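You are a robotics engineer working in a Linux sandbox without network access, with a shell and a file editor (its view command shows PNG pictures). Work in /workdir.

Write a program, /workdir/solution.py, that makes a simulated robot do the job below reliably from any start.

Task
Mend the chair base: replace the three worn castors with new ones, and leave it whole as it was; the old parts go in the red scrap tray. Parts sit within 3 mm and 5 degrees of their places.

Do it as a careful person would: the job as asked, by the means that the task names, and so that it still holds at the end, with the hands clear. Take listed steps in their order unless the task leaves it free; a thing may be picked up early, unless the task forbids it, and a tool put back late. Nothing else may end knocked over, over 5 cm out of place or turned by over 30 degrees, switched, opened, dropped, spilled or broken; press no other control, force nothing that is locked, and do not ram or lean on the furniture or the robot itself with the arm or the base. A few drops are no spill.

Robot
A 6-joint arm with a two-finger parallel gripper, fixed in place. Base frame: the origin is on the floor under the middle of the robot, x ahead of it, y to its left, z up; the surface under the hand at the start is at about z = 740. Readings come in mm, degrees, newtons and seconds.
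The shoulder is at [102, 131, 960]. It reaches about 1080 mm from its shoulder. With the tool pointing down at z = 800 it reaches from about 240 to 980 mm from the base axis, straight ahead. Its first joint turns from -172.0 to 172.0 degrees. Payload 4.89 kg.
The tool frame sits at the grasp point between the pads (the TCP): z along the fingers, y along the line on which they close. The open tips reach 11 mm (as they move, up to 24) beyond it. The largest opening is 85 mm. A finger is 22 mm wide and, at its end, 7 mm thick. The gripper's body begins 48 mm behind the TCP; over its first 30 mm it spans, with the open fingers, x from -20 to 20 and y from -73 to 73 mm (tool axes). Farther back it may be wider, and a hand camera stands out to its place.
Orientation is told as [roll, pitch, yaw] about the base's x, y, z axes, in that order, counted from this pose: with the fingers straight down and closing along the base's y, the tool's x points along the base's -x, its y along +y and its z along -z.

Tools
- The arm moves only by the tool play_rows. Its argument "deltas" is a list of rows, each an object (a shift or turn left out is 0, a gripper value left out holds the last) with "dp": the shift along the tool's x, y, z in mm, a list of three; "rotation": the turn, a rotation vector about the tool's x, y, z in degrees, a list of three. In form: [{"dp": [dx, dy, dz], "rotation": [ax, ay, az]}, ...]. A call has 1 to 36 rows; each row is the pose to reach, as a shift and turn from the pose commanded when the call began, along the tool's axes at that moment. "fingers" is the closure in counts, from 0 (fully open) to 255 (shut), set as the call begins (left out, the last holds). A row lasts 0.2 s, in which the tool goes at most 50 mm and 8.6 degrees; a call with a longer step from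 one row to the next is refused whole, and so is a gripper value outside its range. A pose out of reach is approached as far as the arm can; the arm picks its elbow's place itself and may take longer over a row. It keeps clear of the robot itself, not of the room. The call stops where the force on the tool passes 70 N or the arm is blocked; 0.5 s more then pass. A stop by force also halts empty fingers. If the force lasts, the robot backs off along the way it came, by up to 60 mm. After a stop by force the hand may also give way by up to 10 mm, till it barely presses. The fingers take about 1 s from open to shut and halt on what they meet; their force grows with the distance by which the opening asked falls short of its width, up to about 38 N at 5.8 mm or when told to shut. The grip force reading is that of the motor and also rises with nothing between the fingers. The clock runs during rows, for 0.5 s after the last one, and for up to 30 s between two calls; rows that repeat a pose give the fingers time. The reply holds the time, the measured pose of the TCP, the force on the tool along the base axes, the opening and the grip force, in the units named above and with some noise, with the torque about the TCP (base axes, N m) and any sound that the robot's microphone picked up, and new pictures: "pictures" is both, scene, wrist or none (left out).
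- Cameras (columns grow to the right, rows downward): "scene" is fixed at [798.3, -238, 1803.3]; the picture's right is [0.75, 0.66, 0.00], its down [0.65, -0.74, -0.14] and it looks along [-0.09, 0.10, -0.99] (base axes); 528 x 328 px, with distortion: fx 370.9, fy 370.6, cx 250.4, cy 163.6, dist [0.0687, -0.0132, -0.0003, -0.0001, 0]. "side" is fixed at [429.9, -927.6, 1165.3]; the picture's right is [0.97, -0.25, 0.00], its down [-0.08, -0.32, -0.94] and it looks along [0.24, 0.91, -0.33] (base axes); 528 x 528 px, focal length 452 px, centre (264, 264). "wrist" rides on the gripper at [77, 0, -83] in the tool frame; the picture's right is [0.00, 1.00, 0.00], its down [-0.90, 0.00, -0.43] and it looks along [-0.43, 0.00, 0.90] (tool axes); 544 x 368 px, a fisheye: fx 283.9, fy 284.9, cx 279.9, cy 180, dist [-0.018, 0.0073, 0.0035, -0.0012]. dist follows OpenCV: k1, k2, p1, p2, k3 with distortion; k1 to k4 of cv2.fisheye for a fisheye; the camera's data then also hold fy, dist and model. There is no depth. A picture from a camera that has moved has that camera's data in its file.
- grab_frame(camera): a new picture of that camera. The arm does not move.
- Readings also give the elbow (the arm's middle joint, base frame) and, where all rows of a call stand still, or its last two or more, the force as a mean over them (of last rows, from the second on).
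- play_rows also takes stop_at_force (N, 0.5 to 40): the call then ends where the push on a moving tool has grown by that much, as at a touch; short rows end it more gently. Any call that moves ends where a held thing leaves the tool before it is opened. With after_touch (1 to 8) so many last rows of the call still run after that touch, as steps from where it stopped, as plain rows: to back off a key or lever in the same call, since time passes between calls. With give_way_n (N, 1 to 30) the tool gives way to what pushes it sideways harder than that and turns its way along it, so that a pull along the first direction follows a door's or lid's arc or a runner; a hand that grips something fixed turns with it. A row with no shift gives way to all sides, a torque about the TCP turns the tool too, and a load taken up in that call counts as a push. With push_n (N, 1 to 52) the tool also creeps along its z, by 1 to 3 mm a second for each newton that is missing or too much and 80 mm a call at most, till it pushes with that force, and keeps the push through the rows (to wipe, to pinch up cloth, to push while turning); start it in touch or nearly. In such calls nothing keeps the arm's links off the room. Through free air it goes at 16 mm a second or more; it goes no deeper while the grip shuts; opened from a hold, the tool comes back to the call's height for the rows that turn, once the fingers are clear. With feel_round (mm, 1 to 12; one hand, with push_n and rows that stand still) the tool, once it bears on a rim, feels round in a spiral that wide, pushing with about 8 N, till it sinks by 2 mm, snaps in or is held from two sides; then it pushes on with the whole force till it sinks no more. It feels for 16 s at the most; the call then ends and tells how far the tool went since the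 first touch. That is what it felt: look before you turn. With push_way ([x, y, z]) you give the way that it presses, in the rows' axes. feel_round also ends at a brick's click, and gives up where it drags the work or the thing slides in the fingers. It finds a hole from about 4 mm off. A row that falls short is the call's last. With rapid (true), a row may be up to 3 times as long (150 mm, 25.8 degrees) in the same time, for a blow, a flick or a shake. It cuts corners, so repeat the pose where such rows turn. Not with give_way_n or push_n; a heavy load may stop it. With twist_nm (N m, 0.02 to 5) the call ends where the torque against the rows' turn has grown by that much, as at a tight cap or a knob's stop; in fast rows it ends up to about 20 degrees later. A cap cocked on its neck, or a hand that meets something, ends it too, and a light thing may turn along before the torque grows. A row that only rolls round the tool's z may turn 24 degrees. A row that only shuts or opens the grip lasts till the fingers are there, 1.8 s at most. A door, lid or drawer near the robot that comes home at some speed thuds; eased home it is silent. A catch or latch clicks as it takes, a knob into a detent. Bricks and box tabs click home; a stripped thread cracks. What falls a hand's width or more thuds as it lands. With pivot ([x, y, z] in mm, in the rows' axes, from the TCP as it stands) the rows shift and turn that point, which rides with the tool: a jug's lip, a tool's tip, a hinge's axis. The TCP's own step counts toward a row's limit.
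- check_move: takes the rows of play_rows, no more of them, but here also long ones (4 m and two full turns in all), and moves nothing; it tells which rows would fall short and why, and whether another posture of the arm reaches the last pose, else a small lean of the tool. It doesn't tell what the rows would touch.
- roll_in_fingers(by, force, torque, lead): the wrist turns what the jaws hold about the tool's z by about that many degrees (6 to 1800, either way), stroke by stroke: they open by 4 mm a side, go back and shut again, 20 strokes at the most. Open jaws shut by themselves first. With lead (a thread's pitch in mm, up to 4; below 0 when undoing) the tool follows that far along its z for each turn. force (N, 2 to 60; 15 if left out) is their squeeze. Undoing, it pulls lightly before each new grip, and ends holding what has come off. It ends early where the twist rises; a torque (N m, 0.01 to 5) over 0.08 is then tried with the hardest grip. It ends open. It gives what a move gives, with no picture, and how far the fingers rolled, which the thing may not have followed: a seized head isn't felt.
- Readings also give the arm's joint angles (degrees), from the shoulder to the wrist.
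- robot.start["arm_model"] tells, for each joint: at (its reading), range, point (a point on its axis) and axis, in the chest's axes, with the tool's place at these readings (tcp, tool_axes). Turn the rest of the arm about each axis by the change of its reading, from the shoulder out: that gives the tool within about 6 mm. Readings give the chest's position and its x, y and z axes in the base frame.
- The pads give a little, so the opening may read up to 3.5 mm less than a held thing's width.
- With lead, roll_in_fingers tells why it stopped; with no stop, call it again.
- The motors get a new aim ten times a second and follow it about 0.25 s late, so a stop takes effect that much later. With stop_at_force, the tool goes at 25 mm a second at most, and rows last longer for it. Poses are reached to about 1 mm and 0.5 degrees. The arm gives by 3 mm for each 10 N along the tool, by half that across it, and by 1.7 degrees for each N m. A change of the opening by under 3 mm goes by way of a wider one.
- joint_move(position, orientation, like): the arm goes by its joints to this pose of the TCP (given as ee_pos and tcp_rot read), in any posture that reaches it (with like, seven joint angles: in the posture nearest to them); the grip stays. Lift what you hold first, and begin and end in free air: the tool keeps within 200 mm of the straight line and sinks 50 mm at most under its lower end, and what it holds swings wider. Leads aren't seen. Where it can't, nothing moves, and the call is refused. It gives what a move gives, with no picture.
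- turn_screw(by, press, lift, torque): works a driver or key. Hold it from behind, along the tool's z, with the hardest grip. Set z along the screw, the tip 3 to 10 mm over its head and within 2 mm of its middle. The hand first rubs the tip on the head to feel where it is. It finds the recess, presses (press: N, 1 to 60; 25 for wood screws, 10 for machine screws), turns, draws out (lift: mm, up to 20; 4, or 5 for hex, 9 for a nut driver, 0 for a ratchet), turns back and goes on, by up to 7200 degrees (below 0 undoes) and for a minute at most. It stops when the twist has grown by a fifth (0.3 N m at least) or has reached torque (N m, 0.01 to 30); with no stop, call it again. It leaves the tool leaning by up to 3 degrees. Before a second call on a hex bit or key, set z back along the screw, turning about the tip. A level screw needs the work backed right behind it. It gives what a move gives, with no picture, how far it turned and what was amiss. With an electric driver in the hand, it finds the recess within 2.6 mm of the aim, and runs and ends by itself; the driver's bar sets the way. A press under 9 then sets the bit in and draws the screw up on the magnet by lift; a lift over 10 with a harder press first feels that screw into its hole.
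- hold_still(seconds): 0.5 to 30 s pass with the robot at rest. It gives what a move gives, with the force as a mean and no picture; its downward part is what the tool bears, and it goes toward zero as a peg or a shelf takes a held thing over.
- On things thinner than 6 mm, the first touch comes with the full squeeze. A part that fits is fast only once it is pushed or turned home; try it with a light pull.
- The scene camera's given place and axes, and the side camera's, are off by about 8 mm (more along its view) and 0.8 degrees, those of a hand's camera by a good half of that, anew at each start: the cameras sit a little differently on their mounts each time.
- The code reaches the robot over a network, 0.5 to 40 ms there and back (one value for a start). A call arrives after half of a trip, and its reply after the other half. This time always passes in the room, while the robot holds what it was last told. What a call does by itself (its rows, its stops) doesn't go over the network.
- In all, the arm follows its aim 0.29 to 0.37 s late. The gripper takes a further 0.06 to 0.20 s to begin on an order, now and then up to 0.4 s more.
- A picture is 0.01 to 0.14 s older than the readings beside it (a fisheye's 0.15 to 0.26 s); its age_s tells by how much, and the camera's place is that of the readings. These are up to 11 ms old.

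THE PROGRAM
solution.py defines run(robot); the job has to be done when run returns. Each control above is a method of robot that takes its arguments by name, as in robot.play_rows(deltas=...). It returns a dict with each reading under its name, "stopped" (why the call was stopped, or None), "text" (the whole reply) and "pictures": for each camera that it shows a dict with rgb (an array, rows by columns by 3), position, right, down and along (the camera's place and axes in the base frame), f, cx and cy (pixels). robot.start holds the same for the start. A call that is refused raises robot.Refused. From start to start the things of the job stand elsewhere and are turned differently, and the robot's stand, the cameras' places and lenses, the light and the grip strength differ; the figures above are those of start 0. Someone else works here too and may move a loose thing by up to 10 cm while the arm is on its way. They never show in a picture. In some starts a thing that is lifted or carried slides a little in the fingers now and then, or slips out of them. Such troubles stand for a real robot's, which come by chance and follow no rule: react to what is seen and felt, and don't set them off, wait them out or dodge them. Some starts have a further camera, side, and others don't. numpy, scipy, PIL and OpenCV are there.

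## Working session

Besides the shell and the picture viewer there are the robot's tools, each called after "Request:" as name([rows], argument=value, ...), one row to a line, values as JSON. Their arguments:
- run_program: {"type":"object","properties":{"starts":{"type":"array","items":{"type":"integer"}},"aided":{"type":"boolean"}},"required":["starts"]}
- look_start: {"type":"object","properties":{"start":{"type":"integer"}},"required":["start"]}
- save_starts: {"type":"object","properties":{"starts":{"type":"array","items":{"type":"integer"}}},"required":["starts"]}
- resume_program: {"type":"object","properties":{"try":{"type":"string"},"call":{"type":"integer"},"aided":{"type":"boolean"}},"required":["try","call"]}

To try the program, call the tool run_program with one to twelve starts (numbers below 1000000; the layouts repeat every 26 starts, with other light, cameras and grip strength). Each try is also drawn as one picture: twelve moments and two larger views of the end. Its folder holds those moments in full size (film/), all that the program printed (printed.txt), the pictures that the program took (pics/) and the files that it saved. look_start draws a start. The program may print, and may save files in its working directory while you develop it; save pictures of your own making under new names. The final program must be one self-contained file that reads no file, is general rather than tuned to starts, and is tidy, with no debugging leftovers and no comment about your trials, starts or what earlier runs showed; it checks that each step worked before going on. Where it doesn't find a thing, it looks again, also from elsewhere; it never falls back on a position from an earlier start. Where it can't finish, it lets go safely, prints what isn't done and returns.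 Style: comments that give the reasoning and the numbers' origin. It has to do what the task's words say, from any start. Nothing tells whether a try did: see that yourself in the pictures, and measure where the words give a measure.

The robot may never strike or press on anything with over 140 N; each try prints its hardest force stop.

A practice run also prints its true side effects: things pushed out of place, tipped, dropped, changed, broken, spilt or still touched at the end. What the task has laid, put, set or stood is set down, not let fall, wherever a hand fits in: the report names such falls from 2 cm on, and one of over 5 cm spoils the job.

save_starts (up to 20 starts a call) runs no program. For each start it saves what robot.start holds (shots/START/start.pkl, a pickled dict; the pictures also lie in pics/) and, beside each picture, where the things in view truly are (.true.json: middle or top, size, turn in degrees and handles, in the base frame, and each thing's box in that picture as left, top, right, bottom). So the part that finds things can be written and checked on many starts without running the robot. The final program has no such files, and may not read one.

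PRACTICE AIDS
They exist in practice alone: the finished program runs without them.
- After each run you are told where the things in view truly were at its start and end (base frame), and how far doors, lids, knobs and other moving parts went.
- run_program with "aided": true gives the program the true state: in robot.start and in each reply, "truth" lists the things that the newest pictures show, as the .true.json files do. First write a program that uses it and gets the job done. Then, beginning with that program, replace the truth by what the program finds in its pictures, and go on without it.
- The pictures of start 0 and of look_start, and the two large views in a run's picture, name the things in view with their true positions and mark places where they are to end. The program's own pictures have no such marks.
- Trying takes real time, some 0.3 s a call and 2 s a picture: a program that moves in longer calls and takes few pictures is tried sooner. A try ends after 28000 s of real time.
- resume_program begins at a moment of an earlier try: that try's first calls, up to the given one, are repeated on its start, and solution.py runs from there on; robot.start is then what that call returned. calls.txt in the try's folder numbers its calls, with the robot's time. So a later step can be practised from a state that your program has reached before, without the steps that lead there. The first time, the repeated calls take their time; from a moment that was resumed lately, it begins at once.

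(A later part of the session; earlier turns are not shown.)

```bash
cd /workdir && cat src/s2_view.py src/s3_arm.py
```

```text
# ---------------------------------------------------------------- pictures

class View:
    """A picture with its camera. mount is the hand camera's correction, shared by all its views."""

    def __init__(self, picture, mount=None, hand=()):
        self.rgb = cv2.GaussianBlur(np.asarray(picture['rgb'], np.float32), (0, 0), 0.7)
        self.lens = picture
        u, _, v = np.linalg.svd(np.column_stack([picture[k] for k in ('right', 'down', 'along')]))
        self.told = pose(picture['position'], u @ v)
        self.mount = [np.eye(4)] if mount is None else mount
        self.hand = list(hand)
        # The brightest channel keeps the red tray and the wood apart from black plastic.
        self.bright = self.rgb.max(2)
        self.blue = self.rgb[..., 2].copy()
        self.level = float(np.percentile(self.bright, 75))

    @property
    def pose(self):
        return self.told @ self.mount[0]

    @property
    def eye(self):
        return self.pose[:3, 3]

    def pixels(self, points, camera=None):
        T = self.pose if camera is None else camera
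        q = (np.asarray(points, float) - T[:3, 3]) @ T[:3, :3]
        k = self.lens.get('dist', np.zeros(5))
        if self.lens.get('model') == 'fisheye':
            r = np.hypot(q[..., 0], q[..., 1]) + 1e-9
            t = np.minimum(np.arctan2(r, q[..., 2]), 1.4)
            t = t * (1 + t ** 2 * (k[0] + t ** 2 * (k[1] + t ** 2 * (k[2] + t ** 2 * k[3]))))
            x, y = t * q[..., 0] / r, t * q[..., 1] / r
        else:
            depth = np.maximum(q[..., 2], 1.0)
            x, y = np.clip(q[..., 0] / depth, -1.5, 1.5), np.clip(q[..., 1] / depth, -1.5, 1.5)
            r2 = x * x + y * y
            s = 1 + r2 * (k[0] + r2 * (k[1] + r2 * k[4]))
            x, y = (x * s + 2 * k[2] * x * y + k[3] * (r2 + 2 * x * x),
                    y * s + 2 * k[3] * x * y + k[2] * (r2 + 2 * y * y))
        return np.stack([self.lens['f'] * x + self.lens['cx'],
                         self.lens.get('fy', self.lens['f']) * y + self.lens['cy']], -1)

    def inside(self, uv, border=3):
        h, w = self.bright.shape
        ok = (uv[..., 0] > border) & (uv[..., 0] < w - 1 - border)
        ok &= (uv[..., 1] > border) & (uv[..., 1] < h - 1 - border)
        if self.lens.get('model') == 'fisheye':
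            # The corners lie outside the lens's image circle, and the palm fills the lowest rows.
            ok &= uv[..., 1] < h - 12
            ok &= np.hypot(uv[..., 0] - self.lens['cx'], uv[..., 1] - self.lens['cy']) < self.lens['f']
        return ok

    def sample(self, image, uv):
        shape = uv.shape[:-1]
        flat = uv.reshape(-1, 2).astype(np.float32)
        n = len(flat)
        flat = np.concatenate([flat, np.zeros((512 - n % 512, 2), np.float32)]).reshape(-1, 512, 2)
        out = cv2.remap(image, flat, None, cv2.INTER_LINEAR, borderMode=cv2.BORDER_REPLICATE)
        return out.reshape((-1,) + image.shape[2:])[:n].reshape(shape + image.shape[2:])

    def sees(self, points, solids=()):
        """Which points lie in the picture with neither the hand nor one of the solids before them."""
        flat = points.reshape(-1, 3)
        ok = self.inside(self.pixels(flat))
        to = flat[ok] - self.eye
        ok[ok] = first_hit(self.hand + list(solids), self.eye, unit(to)) > np.linalg.norm(to, axis=1)
        return ok.reshape(points.shape[:-1])


def outline(view, solids, others, spacing=3.0):
    """Points on the solids' outlines that ought to show as edges, with outward normals and tones.

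    A point is left out where something hides it, or where black lies before black.
    """
    eye = view.eye
    points, outwards, owners = [], [], []
    for n, solid in enumerate(solids):
        ahead = unit(solid.middle - eye)
        to = solid.corners - eye
        depth = to @ ahead
        if solid.tone is None or depth.min() < 10:
            continue
        first = unit(np.cross(ahead, X if abs(ahead[0]) < 0.8 else Y))
        flat = to @ np.column_stack([first, np.cross(ahead, first)]) / depth[:, None] * view.lens['f']
        ring = cv2.convexHull(flat.astype(np.float32), returnPoints=False).ravel()
        after = np.roll(ring, -1)
        length = np.linalg.norm(flat[after] - flat[ring], axis=1)
        ends = np.cumsum(length)
        marks = np.arange(spacing / 2, ends[-1], spacing)
        side = np.searchsorted(ends, marks)
        share = 1 - (ends[side] - marks) / length[side]
        a, b = solid.corners[ring[side]], solid.corners[after[side]]
        p = a + (b - a) * share[:, None]
        out = unit(np.cross(b - a, p - eye))
        points.append(p)
        outwards.append(out * np.sign(out @ (eye - solid.corners.mean(0)))[:, None])
        owners.append(np.full(len(p), n))
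    if not points:
        return np.zeros((0, 3)), np.zeros((0, 2)), np.zeros(0, int)
    p, out, owner = np.concatenate(points), np.concatenate(outwards), np.concatenate(owners)
    keep = view.inside(view.pixels(p))
    p, out, owner = p[keep], out[keep], owner[keep]
    far = np.linalg.norm(p - eye, axis=1)
    tone = np.array([s.tone or 0 for s in solids])[owner]
    # The sight line is tested 1.5 pixels outside the outline, where the edge's bright side is read.
    rays = unit(p + out * (1.5 * far / view.lens['f'])[:, None] - eye)
    keep = np.ones(len(p), bool)
    for solid in list(solids) + list(others) + view.hand:
        hit = solid.entry(eye, rays)
        keep &= hit > far + 2
        if solid.tone != Solid.PALE:
            keep &= ~(np.isfinite(hit) & (tone != Solid.PALE) & ((tone == Solid.WARM) | (solid.tone != Solid.WARM)))
    p, out, tone, far = p[keep], out[keep], tone[keep], far[keep]
    along = view.pixels(p + np.cross(out, unit(p - eye))) - view.pixels(p)
    normal = unit(along[:, ::-1] * (1, -1))
    normal *= np.sign(((view.pixels(p + out) - view.pixels(p)) * normal).sum(1))[:, None]
    return p, normal, tone


def edges(view, points, normals, tones, reach):
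    """For each outline point: how many pixels outwards the picture's edge lies, and how clear it is."""
    steps = np.arange(-reach - 1, reach + 1.01, 0.5)
    uv = view.pixels(points)[:, None] + steps[:, None] * normals[:, None]
    line = view.sample(view.blue if (tones == Solid.WARM).any() else view.bright, uv)
    slope = (line[:, 2:] - line[:, :-2]) / view.level
    slope = np.where((tones == Solid.PALE)[:, None], abs(slope), slope)
    steps = steps[1:-1]
    peak = (slope[:, 1:-1] >= slope[:, :-2]) & (slope[:, 1:-1] > slope[:, 2:]) & (slope[:, 1:-1] > 0.012)
    merit = np.where(peak, np.sqrt(abs(slope[:, 1:-1])) * np.exp(-0.7 * (steps[1:-1] / reach) ** 2), 0)
    best, rows = merit.argmax(1) + 1, np.arange(len(points))
    a, b, c = slope[rows, best - 1], slope[rows, best], slope[rows, best + 1]
    offset = steps[best] + 0.25 * np.clip((a - c) / np.minimum(a - 2 * b + c, -1e-6), -1, 1)
    # A rise of a tenth of the table's brightness within a pixel is a fully clear edge.
    return offset, np.where(merit.max(1) > 0, np.clip(b / 0.1, 0, 1), 0.0)


class Body:
    """A thing with a pose, a shape to look for and a bulk to keep clear of."""

    def __init__(self, T, shape, bulk=None):
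        self.pose, self.shape, self.bulk = T, shape, shape if bulk is None else bulk

    @property
    def place(self):
        return self.pose[:3, 3]

    def solids(self):
        return placed(self.shape, self.pose)

    def obstacles(self):
        return placed(self.bulk, self.pose)


# How far a fit may move a body, as standard deviations of shift (x, y, z) and turn (x, y, z).
FREE = np.array([20, 20, 20, 30, 30, 30.0])
UPRIGHT = np.array([20, 20, 20, 0.01, 0.01, 30])
ON_TABLE = np.array([20, 20, 0.01, 0.01, 0.01, 30])
MOUNT_PLAY = np.array([5, 5, 5, 0.5, 0.5, 0.5])      # the task's figure for the hand camera


def fit(bodies, views, others, reaches, play=FREE, calibrate=False):
    """Moves the bodies until their outlines lie on the pictures' edges, searching ever closer by.

    With calibrate, the hand camera's mount is fitted along with them.
    """
    count = 6 * (len(bodies) + 1)
    prior = 1 / np.concatenate([np.tile(play, len(bodies)), MOUNT_PLAY * (1 if calibrate else 1e-4)]) ** 2
    moved = np.zeros(count)
    for reach in reaches:
        solids = [b.solids() for b in bodies]
        rows, offsets, weights = [], [], []
        for n, body in enumerate(bodies):
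            around = list(others) + [s for m, group in enumerate(solids) if m != n for s in group]
            for view in views:
                p, normal, tone = outline(view, solids[n], around)
                if len(p) == 0:
                    continue
                offset, clear = edges(view, p, normal, tone, reach)
                uv, camera = view.pixels(p), view.pose
                gain = np.column_stack([((view.pixels(p + 0.1 * e) - uv) * normal).sum(1) * 10 for e in (X, Y, Z)])
                row = np.zeros((len(p), count))
                row[:, 6 * n:6 * n + 3] = gain
                row[:, 6 * n + 3:6 * n + 6] = np.radians(np.cross(p - body.place, gain))
                row[:, -6:-3] = -gain @ camera[:3, :3]
                row[:, -3:] = -np.radians(np.cross(p - camera[:3, 3], gain)) @ camera[:3, :3]
                rows.append(row)
                offsets.append(offset)
                weights.append(clear)
        if not rows:
            return
        J, offset, clear = np.concatenate(rows), np.concatenate(offsets), np.concatenate(weights)
        step = np.zeros(count)
        for scale in (1.0, 0.5, 0.3, 0.25, 0.25):
            # Cauchy weights shed the edges of other things; a wide search counts as a rough one.
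            w = clear / (1 + ((offset - J @ step) / (scale * reach)) ** 2) * (2 / reach) ** 2
            step = np.linalg.solve(J.T @ (J * w[:, None]) + np.diag(prior), J.T @ (w * offset) - prior * moved)
        moved += step
        for n, body in enumerate(bodies):
            body.pose = nudged(body.pose, step[6 * n:6 * n + 6])
        if calibrate:
            views[0].mount[0] = views[0].mount[0] @ pose(step[-6:-3], turn(step[-3:]))


def support(body, views, others, within=1.2):
    """The share of a body's visible outline that the pictures bear out, and the points counted."""
    good = total = 0
    solids = body.solids()
    for view in views:
        p, normal, tone = outline(view, solids, others)
        if len(p):
            offset, clear = edges(view, p, normal, tone, within + 1)
            # Grey on a grey table never makes a strong edge, so less is asked of it.
            clear = np.minimum(clear * np.where(tone == Solid.PALE, 3, 1.5), 1)
            good += (clear * np.exp(-0.5 * (offset / within) ** 2)).sum()
            total += len(p)
    return good / max(total, 1), total


# ---------------------------------------------------------------- the arm

class Trouble(Exception):
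    """A step did not work; the caller looks again and tries anew."""


class Kinematics:
    """Closed-form joint angles of the elbow-up, wrist-down posture in which the arm starts."""

    def __init__(self, start):
        model = start['arm_model']
        p = np.array(model['point'], float) + start['chest position']
        tcp = np.array(model['tcp'], float) + start['chest position']
        side, along = np.array(model['axis'][1], float), np.array(model['tool_axes'][2], float)
        self.base = np.array([p[0, 0], p[0, 1], p[1, 2]])
        self.tool = (tcp - p[5]) @ along
        wrist = tcp - self.tool * along
        self.upper, self.fore, self.hand = (np.linalg.norm(np.cross(v, side))
                                            for v in (p[3] - p[1], p[4] - p[3], wrist - p[4]))
        self.shoulder_side, self.fore_side, self.wrist_side = ((v - self.base) @ side for v in (p[1], p[4], wrist))
        self.limits = np.delete(np.array(model['range'], float), 2, 0)
        # A nearly straight elbow and a nearly aligned wrist are singular, so both are kept away.
        self.limits[2, 0], self.limits[4] = 14, (14, 166)

    def frame(self, places, along):
        """For tool places and directions: wrist centre, arm plane (out, side) and the wrist's link."""
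        wrist = places - self.tool * along
        to = wrist - self.base
        radius = np.maximum(np.hypot(to[..., 0], to[..., 1]), self.wrist_side + 1e-6)
        first = np.arctan2(to[..., 1], to[..., 0]) - np.arcsin(self.wrist_side / radius)
        out = np.stack([np.cos(first), np.sin(first), 0 * first], -1)
        side = np.cross(Z, out)
        return wrist, out, side, unit(np.cross(along, side))

    def solve(self, poses):
        """Joint angles, the degrees left to the nearest limit, and the links as balls."""
        x, along = poses[:, :3, 0], poses[:, :3, 2]
        wrist, out, side, link = self.frame(poses[:, :3, 3], along)
        end = wrist - self.hand * link
        r, h = ((end - self.base) * out).sum(1), end[:, 2] - self.base[2]
        bend = np.arccos(np.clip((r * r + h * h - self.upper ** 2 - self.fore ** 2)
                                 / (2 * self.upper * self.fore), -1, 1))
        lift = np.arctan2(r, h) - np.arctan2(self.fore * np.sin(bend), self.upper + self.fore * np.cos(bend))
        q = np.degrees(np.column_stack([
            np.arctan2(out[:, 1], out[:, 0]), lift, bend, lift + bend + np.arctan2(link[:, 2], (link * out).sum(1)),
            np.arccos(np.clip((along * side).sum(1), -1, 1)),
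            np.arctan2((np.cross(-link, x) * along).sum(1), -(link * x).sum(1))]))
        spare = np.minimum(q - self.limits[:, 0], self.limits[:, 1] - q).min(1)
        elbow = self.base + self.upper * (np.sin(lift)[:, None] * out + np.cos(lift)[:, None] * Z)
        inner = end + (self.fore_side - self.wrist_side) * side
        links = [(wrist - 45 * link, 52), (end + 25 * link, 58), (end - 25 * link, 58), ((end + inner) / 2, 55),
                 (inner - 25 * side, 62)] + [(inner + s * (elbow + self.fore_side * side - inner), 58)
                                             for s in (0, 0.15, 0.3, 0.45)]
        # The hand and wrist must stay off the robot's own column and upper arm.
        shoulder = self.base + self.shoulder_side * side
        for point in (wrist, end, inner, poses[:, :3, 3] - 110 * along):
            for a, b in ((shoulder, elbow + self.shoulder_side * side), (self.base - 400 * Z, self.base + 20 * Z)):
                share = np.clip(((point - a) * (b - a)).sum(-1) / ((b - a) ** 2).sum(-1), 0, 1)
                gap = np.linalg.norm(point - a - share[:, None] * (b - a), axis=1)
                spare = np.where(gap < 165, -1, spare)
        return q, spare, np.stack([balls(*ball) for ball in links], 1)

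    def between(self, A, B, gap=12.0):
        """Poses from A (left out) to B. The last joint turns evenly, so it never crosses its limit."""
        roll = self.solve(np.array([A, B]))[0][:, 5]
        distance, angle = apart(A, B)
        count = int(np.ceil(max(distance / gap, angle / 4, abs(roll[1] - roll[0]) / 4, 1)))
        share = np.arange(1, count + 1)[:, None] / count
        poses = np.tile(np.eye(4), (count, 1, 1))
        poses[:, :3, 3] = A[:3, 3] + share * (B[:3, 3] - A[:3, 3])
        if angle < 12 and abs(roll[1] - roll[0]) < 180:
            poses[:, :3, :3] = A[:3, :3] @ turn(share * turn_of(A[:3, :3].T @ B[:3, :3]))
            return poses
        along = unit(A[:3, 2] + share * (B[:3, 2] - A[:3, 2]))
        link = self.frame(poses[:, :3, 3], along)[3]
        roll = np.radians(roll[0] + share * (roll[1] - roll[0]))
        x = -np.cos(roll) * link - np.sin(roll) * np.cross(along, link)
        poses[:, :3, :3] = np.stack([x, np.cross(along, x), along], -1)
        return poses

    def path(self, stations, gap=12.0):
        return np.concatenate([stations[:1]] + [self.between(a, b, gap) for a, b in zip(stations, stations[1:])])


FAR = 30.0      # clearances are not told apart beyond this


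def clearance(world_balls, solids, table=-np.inf):
    """For each set of balls (sets by balls by 4): the least gap to the solids and the table."""
    sets, each = world_balls.shape[:2]
    flat = world_balls.reshape(-1, 4)
    gaps = np.minimum(flat[:, 2] - flat[:, 3] - table, FAR)
    low = np.flatnonzero(flat[:, 2] - flat[:, 3] < max([s.high[2] for s in solids], default=-np.inf) + FAR)
    x, y, reach = flat[low, 0], flat[low, 1], flat[low, 3] + FAR
    for s in solids:
        near = low[(x + reach > s.low[0]) & (x - reach < s.high[0]) & (y + reach > s.low[1]) & (y - reach < s.high[1])]
        near = near[flat[near, 2] - flat[near, 3] < s.high[2] + FAR]
        gaps[near] = np.minimum(gaps[near], s.distance(flat[near, :3]) - flat[near, 3])
    return gaps.reshape(sets, each).min(1)


def carried(poses, local_balls):
    """Balls given in a moving frame, at each of its poses."""
    out = np.empty((len(poses), len(local_balls), 4))
    out[..., :3] = local_balls[:, :3] @ poses[:, :3, :3].transpose(0, 2, 1) + poses[:, None, :3, 3]
    out[..., 3] = local_balls[:, 3]
    return out


class Arm:
    """Moves the robot. Rows count from the commanded pose, so that pose is kept track of here."""
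    DOWN = np.diag([-1.0, 1.0, -1.0])

    def __init__(self, robot):
        self.robot = robot
        self.kinematics = Kinematics(robot.start)
        self.mount = [np.eye(4)]
        self.sounds = []
        self.read(robot.start)
        self.aim = self.pose
        self.camera = inverse(self.pose) @ View(robot.start['pictures']['wrist']).told

    def read(self, reply):
        self.pose = pose(reply['ee_pos'],
                         Rotation.from_euler('xyz', reply['tcp_rot'], degrees=True).as_matrix() @ self.DOWN)
        self.force = np.array(reply.get('mean force', reply['ft_force']), float)
        self.width = float(reply['grip_width'])
        self.squeeze = float(reply['grasp_force'])
        self.stopped = reply['stopped']
        self.sounds += [word for line in reply['text'].splitlines() if line.startswith('heard')
                        for word in ('snap', 'pop', 'thud') if word in line]

    def play(self, poses, **options):
        """One call through the poses; tells whether it ran to its end."""
        back = inverse(self.aim)
        rows = [{'dp': (back @ T)[:3, 3].tolist(), 'rotation': turn_of((back @ T)[:3, :3]).tolist()} for T in poses]
        try:
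            self.read(self.robot.play_rows(deltas=rows, **options))
        except self.robot.Refused as refusal:
            raise Trouble(f'a move was refused: {refusal}') from None
        self.aim = self.pose if self.stopped else poses[-1]
        return not self.stopped

    def follow(self, stations, speed=180.0, guard=None):
        """Goes through the stations at up to speed mm/s; with guard, it stops at that many newtons."""
        path = self.kinematics.path([self.aim] + list(stations), gap=min(speed * 0.05, 4.0))
        # A row lasts 0.2 s and may turn 8.6 degrees; a degree is paced like 4.5 mm at full speed.
        steps = np.array([apart(a, b) for a, b in zip(path, path[1:])])
        time = np.concatenate([[0], np.cumsum(np.maximum(steps[:, 0] / (0.2 * speed), steps[:, 1] / 7.5) + 1e-9)])
        ramp = min(1.0, time[-1] / 4)
        marks = np.linspace(ramp, time[-1] - ramp, int(np.ceil(time[-1] - 2 * ramp)) + 1)
        rows = []
        for mark in [ramp / 3, *marks, time[-1] - ramp / 3]:
            k = min(np.searchsorted(time, mark), len(path) - 1)
            a, b, share = path[k - 1], path[k], (mark - time[k - 1]) / (time[k] - time[k - 1])
            rows.append(pose(a[:3, 3] + share * (b[:3, 3] - a[:3, 3]),
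                             a[:3, :3] @ turn(share * turn_of(a[:3, :3].T @ b[:3, :3]))))
        rows += [path[-1]] * 2
        options = {} if guard is None else {'stop_at_force': guard}
        return all(self.play(rows[k:k + 36], **options) for k in range(0, len(rows), 36))

    def go(self, stations, **options):
        """As follow, for a move that should meet nothing."""
        done = self.follow(stations, **options)
        distance, angle = apart(self.pose, stations[-1])
        if not done or distance > 6 or angle > 3:
            self.aim = self.pose
            raise Trouble(f'a move ended {distance:.0f} mm short ({self.stopped})')

    def settle(self, T):
        """Takes out the millimetre by which the arm misses a pose."""
        for _ in range(2):
            distance, angle = apart(self.pose, T)
            if distance < 0.4 and angle < 0.3:
                return
            self.go([T @ inverse(self.pose) @ self.aim], speed=40)

    def fingers(self, width):
        """Opens to a width, or shuts with the full force for 0. A count is a third of a millimetre."""
        counts = 255 if width == 0 else int(np.clip(round((OPEN - width) * 3), 0, 255))
        self.play([self.aim] * 5, fingers=counts)

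    def view(self, camera='wrist'):
        picture = self.robot.grab_frame(camera=camera)['pictures'][camera]
        if camera != 'wrist':
            return View(picture)
        return View(picture, self.mount, placed(finger_shapes(round(self.width)) + PALM, self.pose))

    def room(self, poses, width, solids, table, held=None):
        """The least gap of hand, arm and held castor at each pose; below zero where out of reach."""
        poses = np.asarray(poses)
        _, spare, links = self.kinematics.solve(poses)
        gaps = np.where(spare > 3, clearance(links, solids, table), -FAR)
        local = hand_balls(round(width))
        if held is not None:
            local = np.concatenate([local, balls(apply(held, CASTOR_SKIN), 0)])
        todo = np.flatnonzero(gaps > 0)
        for k in range(0, len(todo), 400):
            some = todo[k:k + 400]
            gaps[some] = np.minimum(gaps[some], clearance(carried(poses[some], local), solids, table))
        return gaps
```

```bash
cd /workdir && cat src/s4_find.py src/s5_scene.py
```

```text
# ---------------------------------------------------------------- finding things

def plane(middle, half, step, height):
    """A square grid of points at a height; rows run along y."""
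    offsets = np.arange(-half, half + 0.1, step)
    x, y = np.meshgrid(middle[0] + offsets, middle[1] + offsets)
    return np.stack([x, y, np.full_like(x, height)], -1)


def best_matches(evidence, grid, step, size, stencil, angles, count=1):
    """The poses at which stencil(x, y), turned by one of the angles, best matches a map of evidence."""
    local = plane((0, 0), step * np.ceil(size / step), step, 0)
    scores = []
    for angle in angles:
        q = local @ turn(angle * Z)
        kernel = stencil(q[..., 0], q[..., 1]).astype(np.float32)
        kernel = np.maximum(kernel, 0) / kernel[kernel > 0].sum() - np.minimum(kernel, 0) / kernel[kernel < 0].sum()
        scores.append(cv2.filter2D(evidence.astype(np.float32), -1, kernel, borderType=cv2.BORDER_REPLICATE))
    scores = np.array(scores)
    found = []
    for _ in range(count):
        k, row, column = np.unravel_index(scores.argmax(), scores.shape)
        found.append((scores[k, row, column], pose(grid[row, column], turn(angles[k] * Z))))
        scores[:, np.linalg.norm(grid - grid[row, column], axis=-1) < 100] = -1
    return found


def find_star(view, middle, half, table, count=1):
    """Likely poses of the chair base: five dark legs with brighter ground beside them."""
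    def legs(x, y):
        radius = np.hypot(x, y)
        aside = abs(radius * np.sin(np.radians((np.degrees(np.arctan2(y, x)) + 36) % 72 - 36)))
        return ((aside < 12) * 1.0 - ((aside > 30) & (aside < 50))) * ((radius > 70) & (radius < 215))

    grid = plane(middle, half, 6, table + 80)
    dark = 1 - np.clip(view.sample(view.bright, view.pixels(grid)) / view.level, 0.3, 0.9)
    dark[~view.sees(grid)] = 0.3
    return [(score, shifted(T, -80 * Z)) for score, T in
            best_matches(dark, grid, 6, 215, legs, np.arange(0, 72, 3), count)]


def is_red(rgb):
    return (rgb[..., 1] < 0.5 * rgb[..., 0]) & (rgb[..., 0] > 0.2)


def is_wood(rgb):
    red, green, blue = np.moveaxis(rgb, -1, 0)
    return (red > 0.6) & (green > 0.58 * red) & (green < 0.87 * red) & (blue < 0.68 * red)


def is_bare(rgb):
    """Table, in the light or in a soft shadow."""
    return (rgb.min(-1) > 0.82 * rgb.max(-1)) & (rgb.max(-1) > 0.5)


def table_colour(view, base):
    """The table's colour in this picture, read between the legs; it takes out the colour cast."""
    ring = apply(base.pose, [r * heading(a) for r in range(110, 330, 20) for a in range(0, 360, 8)])
    rgb = view.sample(view.rgb, view.pixels(ring[view.sees(ring, base.solids())]))
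    rgb = rgb[(rgb.min(1) > 0.62 * rgb.max(1)) & (rgb.max(1) > 0.6 * view.level)]
    return np.median(rgb, 0) if len(rgb) > 20 else view.level * np.array([1, 0.95, 0.84])


def colour_map(views, grid, test, base, hiding):
    """For each grid point: the share of the views in which it passes the test, and how many saw it."""
    passed, seen = np.zeros(grid.shape[:-1]), np.zeros(grid.shape[:-1])
    for view in views:
        ok = view.sees(grid, hiding)
        passed += ok & test(view.sample(view.rgb, view.pixels(grid)) / table_colour(view, base))
        seen += ok
    return passed / np.maximum(seen, 1), seen


def find_block(views, base, hiding, test, size, shape, bulk):
    """The tray or the rack, by its colour and size; None if nothing fits."""
    def slab(x, y):
        beyond = np.maximum(abs(x) - size[0], abs(y) - size[1])
        return (beyond < 0) * 1.0 - ((beyond > 8) & (beyond < 30))

    grid = plane(base.place, 720, 6, base.place[2] + size[2])
    share = colour_map(views, grid, test, base, hiding)[0]
    score, T = best_matches(share ** 2, grid, 6, size[0] + 45, slab, np.arange(0, 180, 4))[0]
    if score < 0.3:
        return None
    body = Body(shifted(T, -size[2] * Z), shape, bulk)
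    fit([body], views, hiding, (8, 5, 3, 2), ON_TABLE)
    return body


def darkness(view, points, solids):
    """1 where the picture is black as a new castor, -1 where clearly not, 0 where it cannot tell.

    Black plastic has under 40 % of the table's brightness, carpet and shadows over 50 %.
    """
    flat = points.reshape(-1, 3)
    uv = view.pixels(flat)
    dark = np.clip((0.47 - view.sample(view.bright, uv) / view.level) / 0.1, -1, 1)
    ok = view.sees(flat, [s for s in solids if s.tone == Solid.PALE])
    ok[ok] = np.isinf(first_hit([s for s in solids if s.tone in (Solid.DARK, None)], view.eye,
                                unit(flat[ok] - view.eye)))
    return (dark * ok).reshape(points.shape[:-1])


def dark_spots(views, middle, half, table, solids):
    """Places, likeliest first, that are black from all sides without a known reason."""
    best = None
    for height in (28, 55):     # an axle on the table, and on the rack
        grid = plane(middle, half, 6, table + height)
        votes = sum(cv2.blur(np.where(d < 0, 2 * d, d), (5, 5)) for d in (darkness(v, grid, solids) for v in views))
        best = (votes, grid) if best is None else (np.maximum(votes, best[0]),
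                                                   np.where((votes > best[0])[..., None], grid, best[1]))
    votes, grid = best
    spots = []
    while votes.max() > 0.8 and len(spots) < 12:
        spots.append(grid[np.unravel_index(votes.argmax(), votes.shape)])
        votes[np.linalg.norm((grid - spots[-1])[..., :2], axis=-1) < 36] = 0
    return spots


def lying(tilt, yaw):
    """The axes of a castor whose level axle is rolled by tilt from stem-down."""
    return turn(yaw * Z) @ turn(-tilt * Y)


@functools.lru_cache(maxsize=None)
def attitudes():
    """Attitudes to try: finely the ones in which a castor rests, and all others every 30 degrees."""
    resting = [lying(tilt, yaw) for tilt in (10, *RESTS, 95, 175) for yaw in range(0, 360, 12)]
    resting += [turn(yaw * Z) @ turn(side * X) for side in (90, -90) for yaw in range(0, 360, 12)]
    leaning = [turn(yaw * Z) @ turn(lean * X) @ turn(-tilt * Y) for lean in (-60, -28, 28, 60)
               for yaw in range(0, 360, 30) for tilt in range(0, 360, 30)]
    return np.array(resting + leaning)


PATCH, CELL = 64, 2.0     # a square of 128 mm round a castor, facing the camera


def patch(view, middle):
    """The points of the square through middle that faces the camera, and its axes."""
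    ahead = unit(middle - view.eye)
    first = unit(np.cross(ahead, X if abs(ahead[0]) < 0.8 else Y))
    axes = np.column_stack([first, np.cross(ahead, first), ahead])
    offsets = (np.arange(PATCH) - PATCH // 2) * CELL
    return middle + offsets[None, :, None] * axes[:, 0] + offsets[:, None, None] * axes[:, 1], axes


def shadows(view, middle, axes, turns):
    """The castor's black parts, at middle in each attitude, drawn on that square."""
    masks = np.zeros((len(turns), PATCH, PATCH), np.uint8)
    far = np.linalg.norm(middle - view.eye)
    for solid in NEW_SHAPE[:5]:
        q = solid.corners @ (axes.T @ turns).transpose(0, 2, 1)
        flat = (16 * (q[..., :2] * far / (far + q[..., 2:]) / CELL + PATCH // 2)).astype(np.int32)
        for mask, corners in zip(masks, flat):
            cv2.fillConvexPoly(mask, cv2.convexHull(corners), 255, cv2.LINE_AA, 4)
    return masks.astype(np.float32) / 255


def blackness(T, views, solids):
    """How well a new castor at T accounts for the black round it, from 0 (not at all) to 1."""
    gained = possible = 0
    for view in views:
        points, axes = patch(view, T[:3, 3])
        dark, mask = darkness(view, points, solids), shadows(view, T[:3, 3], axes, T[None, :3, :3])[0]
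        gained += (dark * mask).sum()
        possible += (abs(dark) * mask).sum()
    return gained / max(possible, 150)


def guesses(spot, views, solids, count):
    """Castor poses near a spot whose shadows cover the most black; no two of them alike."""
    turns = attitudes()
    steps = np.arange(-15, 16, 3.0)
    moves = box(steps, steps, steps)
    slides = np.arange(-10, 11)
    total = np.zeros((len(turns), len(moves)), np.float32)
    for view in views:
        points, axes = patch(view, spot)
        dark = np.pad(darkness(view, points, solids).astype(np.float32), 10)
        windows = np.lib.stride_tricks.sliding_window_view(dark, (PATCH, PATCH)).reshape(len(slides) ** 2, -1)
        scores = shadows(view, spot, axes, turns).reshape(len(turns), -1) @ windows.T
        cell = np.clip(np.round(moves @ axes[:, :2] / CELL).astype(int), -10, 10) + 10
        total += scores[:, cell[:, 1] * len(slides) + cell[:, 0]]
    found = []
    for k in np.argsort(-total.max(1)):
        T = pose(spot + moves[total[k].argmax()], turns[k])
        if all(apart(T, other)[1] > 32 for other in found):
            found.append(T)
            if len(found) == count:
                break
    return found


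def find_castor(spot, views, solids, table, count=6):
    """The new castor that best explains the pictures near a spot, with its merit (0 to 1)."""
    solids = [s for s in solids if any(
        np.linalg.norm(np.cross(s.middle - v.eye, unit(spot - v.eye))) < s.radius + 120 for v in views)]
    best = (0.0, None)
    for T in guesses(spot, views, solids, count):
        castor = Body(T, NEW_SHAPE, CASTOR_BULK)
        fit([castor], views, solids, (5, 4, 3, 2, 2))
        merit = support(castor, views, solids)[0] * max(blackness(castor.pose, views, solids), 0) ** 0.5
        # It cannot be sunk into the table.
        merit *= np.exp(min(apply(castor.pose, CASTOR_SKIN)[:, 2].min() - table + 3, 0) / 5)
        if merit > best[0]:
            best = (merit, castor)
    return best


def find_seated(place, views, others):
    """The castor on the stem at place (at its axle's height), black or grey, with its support."""
    best = (0.0, None)
    for shape in (NEW_SHAPE, WORN_SHAPE):
        tries = [Body(pose(place, turn(yaw * Z)) @ pose(-STEM_X * X), shape, CASTOR_BULK) for yaw in range(0, 360, 15)]
        castor = max(tries, key=lambda c: support(c, views, others, 2.5)[0])
        fit([castor], views, others, (4, 3, 2), UPRIGHT)
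        if (blackness(castor.pose, views, others) > 0.2) == (shape is NEW_SHAPE):
            best = max(best, (support(castor, views, others)[0], castor), key=lambda pair: pair[0])
    return best


# ---------------------------------------------------------------- the work place

class Scene:
    """What is known of the table and the things on it, and the moves that look at them."""

    def __init__(self, arm):
        self.arm = arm
        self.base = self.tray = self.rack = None
        self.castors = []       # all castors but the one in the hand

    @property
    def table(self):
        return TABLE if self.base is None else self.base.place[2]

    def bodies(self, skip=None):
        return [b for b in (self.base, self.tray, self.rack, *self.castors) if b is not None and b is not skip]

    def solids(self, skip=None):
        """What hides things. The tray is open, so its walls stand in for its outline."""
        walls = [Solid(s.corners, Solid.WARM, s.faces) for s in self.tray.obstacles()] if self.tray else []
        return [s for b in self.bodies(skip) for s in (walls if b is self.tray else b.solids())]

    def obstacles(self, skip=None):
        # The robot's own stand ends 160 mm under its shoulder and within 230 mm of its middle.
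        stand = Solid(lathe([(230, 0), (230, self.arm.kinematics.base[2] - 155)], sides=12))
        return [stand] + [s for b in self.bodies(skip) for s in b.obstacles()]

    def room(self, poses, width=OPEN, held=None, skip=None):
        return self.arm.room(poses, width, self.obstacles(skip), self.table, held)

    def route(self, start, goal, width, held=None):
        """Stations from start to goal, over the lowest way that keeps 18 mm clear; None if there is none."""
        # Where an end lies closer to something than that, the way need only be as clear as that end.
        need = min(18.0, self.room([start, goal], width, held).min() - 1.5)
        if need < 0:
            return None
        low, high = sorted((start[2, 3], goal[2, 3]))
        hub = self.base.place if self.base else goal[:3, 3]
        inward = unit((self.arm.kinematics.base - hub) * (1, 1, 0))
        ways = [[goal]]
        for height in [h for h in self.table + np.arange(120, 400, 45) if h > low + 10] + [high]:
            ways.append([shifted(T, max(height - T[2, 3], 0) * Z) for T in (start, goal)] + [goal])
        # At the end of its reach the arm cannot rise, so there the way leads in over the base first.
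        middle = pose(hub * (1, 1, 0) + 120 * inward + (self.table + 300) * Z, turn(bearing(-inward) * Z) @ Arm.DOWN)
        for back in (0, 60):
            for rise in (0, 50, 100):
                a, b = (shifted(T, rise * Z - back * T[:3, 2]) for T in (start, goal))
                ways += [[a, b, goal], [a, middle, b, goal]]
        for way in ways:
            path = self.arm.kinematics.path([start] + way)
            gaps = self.room(path, width, held)
            from_ends = np.minimum(*(np.linalg.norm(path[:, :3, 3] - T[:3, 3], axis=1) for T in (start, goal)))
            if (gaps >= np.minimum(18, need + 0.15 * np.maximum(from_ends - 30, 0))).all():
                return way
        return None

    def travel(self, goal, held=None):
        way = self.route(self.arm.aim, goal, self.arm.width, held)
        if way is None:
            raise Trouble('no free way')
        self.arm.go(way, speed=200 if held is None else 140)

    def viewpoints(self, target, distance):
        """Tool poses, clear of everything, from which the hand camera faces the target."""
        ways = [Z] + [np.cos(np.radians(e)) * heading(a) + np.sin(np.radians(e)) * Z
                      for e, step in ((75, 45), (60, 30), (47, 20), (35, 20)) for a in range(0, 360, step)]
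        cameras = []
        for way in ways:
            for angle in range(0, 360, 30):
                right = unit(np.cross(-way, np.cross(heading(angle), -way)))
                # The target sits 8 degrees above the picture's middle, away from the fingers.
                axes = np.column_stack([right, np.cross(-way, right), -way]) @ turn(-8 * X)
                cameras.append(pose(target + distance * way, axes))
        cameras = np.array(cameras)
        tools = cameras @ inverse(self.arm.camera)
        ok = tools[:, 2, 2] < -0.6
        ok[ok] = self.arm.kinematics.solve(tools[ok])[1] > 10
        ok[ok] = self.room(tools[ok]) > 24
        return tools[ok], cameras[ok]

    def effort(self, tools):
        """Roughly the seconds that it takes to get to each of the poses."""
        q = self.arm.kinematics.solve(np.concatenate([[self.arm.aim], tools]))[0]
        return np.maximum(abs(q[1:] - q[0]).max(1) / 40, np.linalg.norm(tools[:, :3, 3] - self.arm.aim[:3, 3], axis=1) / 200)

    def look_from(self, tools, merits):
        """A picture from the best of the poses that can be got to."""
        for k in np.argsort(-merits)[:8]:
            way = self.route(self.arm.aim, tools[k], self.arm.width)
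            if way is not None:
                self.arm.go(way, speed=200)
                return self.arm.view()
        raise Trouble('no place to look from')

    def look_round(self, target, count, distance, skip=None, views=()):
        """Pictures of the target from well-spread directions in which little hides it."""
        views = list(views)
        tools, cameras = self.viewpoints(target, distance)
        if len(tools) == 0:
            return self.look_round(target, count, distance + 60, skip, views) if distance < 450 else views
        eyes, each = np.unique(cameras[:, :3, 3].round(), axis=0, return_inverse=True)
        solids = self.solids(skip)
        dark = [s for s in solids if s.tone in (Solid.DARK, None)]
        points = target + np.concatenate([box(*[(-22, 0, 22)] * 3), lathe([(42, 0)], sides=8)])
        shown = []
        for eye in eyes:
            rays, far = unit(points - eye), np.linalg.norm(points - eye, axis=1)
            shown.append(np.mean((first_hit(solids, eye, rays) > far - 15) * (1 - 0.7 * np.isfinite(first_hit(dark, eye, rays)))))
        ways = unit(cameras[:, :3, 3] - target)
        for _ in range(count):
            nearest = np.max([ways @ unit(v.eye - target) for v in views] or [0 * ways[:, 0]], axis=0)
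            spread = np.minimum(np.degrees(np.arccos(np.clip(nearest, -1, 1))) / 50, 1)
            views.append(self.look_from(tools, np.array(shown)[each.ravel()] * spread - 0.04 * self.effort(tools)))
        return views

    def overview(self, turned=0.0):
        """A picture from above each gap between the legs. The hand is turned anew for each one, which
        shows up the camera's mounting error."""
        views = []
        gaps = wrapped(bearing(self.base.pose[:3, 0]) + 36 + turned + 72 * np.arange(5) - bearing(self.base.place))
        for angle in np.sort(gaps % 360) + bearing(self.base.place):
            out = heading(angle)
            tools, cameras = self.viewpoints(self.base.place + 190 * out, 400)
            if len(tools):
                steep = unit(cameras[:, :3, 3] - self.base.place - 190 * out) @ unit(Z + 0.25 * out)
                views.append(self.look_from(tools, 4 * steep + abs(cameras[:, :3, 1] @ out) - 0.03 * self.effort(tools)))
        return views

    def find_base(self):
        """Finds the chair base in the fixed camera, and makes sure of it from above."""
        arm = self.arm
        for aside in (0, 1, -1):
            if aside:
                # The arm may have hidden it.
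                self.base = None
                self.travel(pose(480 * heading(55 * aside) + (TABLE + 380) * Z, turn(55 * aside * Z) @ Arm.DOWN))
            for _, T in find_star(arm.view('scene'), (0, 0), 1200, TABLE, 2):
                self.base = Body(T, BASE_SHAPE)
                tools, cameras = self.viewpoints(T[:3, 3], 460)
                if len(tools) == 0:
                    continue
                view = self.look_from(tools, -3 * cameras[:, 2, 2] - 0.03 * self.effort(tools))
                self.base.pose = find_star(view, T[:3, 3], 330, TABLE)[0][1]
                fit([self.base], [view], [], (8, 5, 3), ON_TABLE)
                share, count = support(self.base, [view], [], 2.5)
                if share > 0.45 and count > 150:
                    return view
        raise Trouble('the chair base was not found')
```

```bash
cd /workdir && cat dev/build.sh dev/rec.py dev/lib.py dev/sheet.py dev/t_collect.py dev/o1.py; ls dev runs
```

```text
#!/bin/bash
# build.sh [extra dev file appended]
cd /workdir; cat src/s[0-9]*.py $1 > solution.py


import pickle, time, traceback
class Recorder:
    def __init__(s, robot):
        s.r = robot; s.start = robot.start; s.Refused = robot.Refused; s.log = [robot.start]
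    def __getattr__(s, name):
        def call(**kw):
            d = getattr(s.r, name)(**kw); s.log.append(d); return d
        return call
    def save(s):
        pickle.dump(s.log, open('log.pkl', 'wb'))
import glob as _g, sys, pickle, time, json
sys.path.insert(0,'/workdir/dev')
for _f in sorted(_g.glob('/workdir/src/s[0-9]*.py')): exec(compile(open(_f).read(),_f,'exec'))
from sheet import sheet,gam
np.set_printoptions(precision=2,suppress=True,linewidth=160)
def tcp(d): return pose(d['ee_pos'],Rotation.from_euler('xyz',d['tcp_rot'],degrees=True).as_matrix()@Arm.DOWN)
def draw(v,solids,others=(),s=2,im=None,reach=2):
    if im is None: im=cv2.resize(gam(np.asarray(v.lens['rgb'])[:,:,::-1]),None,fx=s,fy=s,interpolation=cv2.INTER_CUBIC)
    p,n,t=outline(v,solids,others)
    if len(p):
        off,cl=edges(v,p,n,t,reach)
        for q,o,c in zip(v.pixels(p),off,cl): cv2.circle(im,(int((q[0]+.5)*s),int((q[1]+.5)*s)),1 if s>1.5 else 0,(0,255,0) if abs(o)<1 and c>.15 else (0,0,255),-1)
    return im
class Fake:
    class Refused(Exception): pass
    def __init__(s,start): s.start=start
def shot(i): return pickle.load(open(f'/workdir/shots/{i}/start.pkl','rb'))
def load(run):
    L=pickle.load(open(f'/workdir/runs/{run}/log.pkl','rb')); arm=Arm(Fake(L[0])); V=[]
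    for n,d in enumerate(L[1:],1):
        if 'ee_pos' in d: arm.read(d)
        elif 'wrist' in d.get('pictures',{}):
            v=View(d['pictures']['wrist'],arm.mount,placed(finger_shapes(round(arm.width))+PALM,arm.pose)); v.tool=arm.pose; v.width=arm.width; v.truth=d.get('truth'); v.call=n; V.append(v)
    return L,arm,V
def tell(T):
    R=T[:3,:3]; return '%s yaw %.0f tilt %.1f lean %.0f'%((T[:3,3]-16.5*R[:,2]).round(1),bearing(R[:,0]),np.degrees(np.arccos(R[2,2])),np.degrees(np.arcsin(R[2,1])))
import sys,cv2,numpy as np,glob
def sheet(ims,name,cols=3,labels=None):
    h=max(i.shape[0] for i in ims);w=max(i.shape[1] for i in ims)
    rows=(len(ims)+cols-1)//cols
    M=np.zeros((rows*h,cols*w,3),np.uint8)
    for k,im in enumerate(ims):
        im=im.copy()
        cv2.putText(im,str(labels[k] if labels else k),(3,16),0,0.55,(0,255,255),1)
        M[k//cols*h:k//cols*h+im.shape[0],k%cols*w:k%cols*w+im.shape[1]]=im
    cv2.imwrite(name,M)
def gam(im,g=0.6): return (255*(im/255.)**g).astype(np.uint8)


import pickle, time, traceback
class Recorder:
    def __init__(s, robot):
        s.r = robot; s.start = robot.start; s.Refused = robot.Refused; s.log = [robot.start]
    def __getattr__(s, name):
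        def call(**kw):
            d = getattr(s.r, name)(**kw); s.log.append(d); return d
        return call
    def save(s):
        pickle.dump(s.log, open('log.pkl', 'wb'))
def run(robot):
    robot = Recorder(robot); t0 = time.time()
    try:
        arm = Arm(robot); sc = Scene(arm)
        v = sc.find_base()
        V = [v] + sc.overview()
        fit([sc.base], V, [], (6, 4, 3, 2), UPRIGHT, True)
        for k in range(5):
            sc.castors.append(Body(pose(apply(sc.base.pose,LEG_LENGTH*heading(72*k)+SEATED*Z)), NEW_SHAPE, [Solid(lathe([(52,-40),(52,28)],sides=10))]))
        hid = sc.base.solids()
        sc.tray=find_block(V,sc.base,hid,is_red,TRAY,TRAY_SHAPE,TRAY_BULK); sc.rack=find_block(V,sc.base,hid,is_wood,RACK,RACK_SHAPE,None)
        T = {tuple(t['centre']): t for d in robot.log for t in d.get('truth', []) if t['name'] == 'castor' and t['centre'][2] < 840}
        loose = [Body(pose(np.array(c)+5*Z), NEW_SHAPE[:2], [Solid(lathe([(45,-25),(45,45)],sides=10))]) for c in T]
        sc.castors += loose
        for b in loose:
            sc.look_round(b.place, 4, 230, skip=b)
        near = min(sc.castors[:5], key=lambda c: np.linalg.norm(c.place[:2]))
        sc.look_round(near.place - 20 * Z, 3, 220, skip=near)
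        print(time.time() - t0)
    finally:
        robot.save()
from lib import *
ims=[]
for run in sys.argv[1:]:
    L,arm,V=load(run); sc=Scene(arm); t=time.time()
    T=find_star(View(L[0]['pictures']['scene']),(0,0),1200,TABLE)[0][1]
    sc.base=Body(find_star(V[0],T[:3,3],330,TABLE)[0][1],BASE_SHAPE); fit([sc.base],V[:1],[],(8,5,3),ON_TABLE)
    fit([sc.base],V,[],(6,4,3,2),UPRIGHT,True); print('base',sc.base.place,time.time()-t)
    for k in range(5):
        s,c=find_seated(apply(sc.base.pose,LEG_LENGTH*heading(72*k)+SEATED*Z),V,sc.base.solids()); print('  seated',round(s,2),c.shape is NEW_SHAPE,tell(c.pose),round(blackness(c.pose,V,sc.base.solids()),2)); sc.castors.append(c)
    print(time.time()-t)
    hid=sc.solids()
    sc.tray=find_block(V,sc.base,hid,is_red,TRAY,TRAY_SHAPE,TRAY_BULK); sc.rack=find_block(V,sc.base,hid,is_wood,RACK,RACK_SHAPE,None)
    for b in sc.tray,sc.rack: print('  block',b.place,bearing(b.pose[:3,0]),support(b,V,hid))
    print(time.time()-t)
    for s in dark_spots(V,sc.base.place,640,sc.table,sc.solids()):
        m,c=find_castor(s,V,sc.solids(),sc.table); print('  spot',s,round(m,2),c and tell(c.pose),time.time()-t)
        if m>.4: sc.castors.append(c)
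    for v in V[:6:1]: ims.append(draw(v,sc.solids(sc.tray)+sc.tray.solids()*0,s=1))
sheet(ims,'a.png',3)
dev:
a.png
b.png
base.py
build.sh
cal0.npy
cal0.py
fitgeo.py
fitgeo2.py
geo.pkl
geo0.py
geo2.pkl
lib.py
m_scene0.png
m_scene1.png
m_side0.png
m_wrist0.png
mont.py
o1.py
rec.py
rect.py
sheet.py
t_collect.py
t_survey.py
tt.py

runs:
002_start1
004_start0
005_start0
006_start0
007_start1
007_start7
008_start1
008_start7
009_start27
009_start28
009_start32
009_start33
009_start35
009_start38
009_start39
009_start42
```

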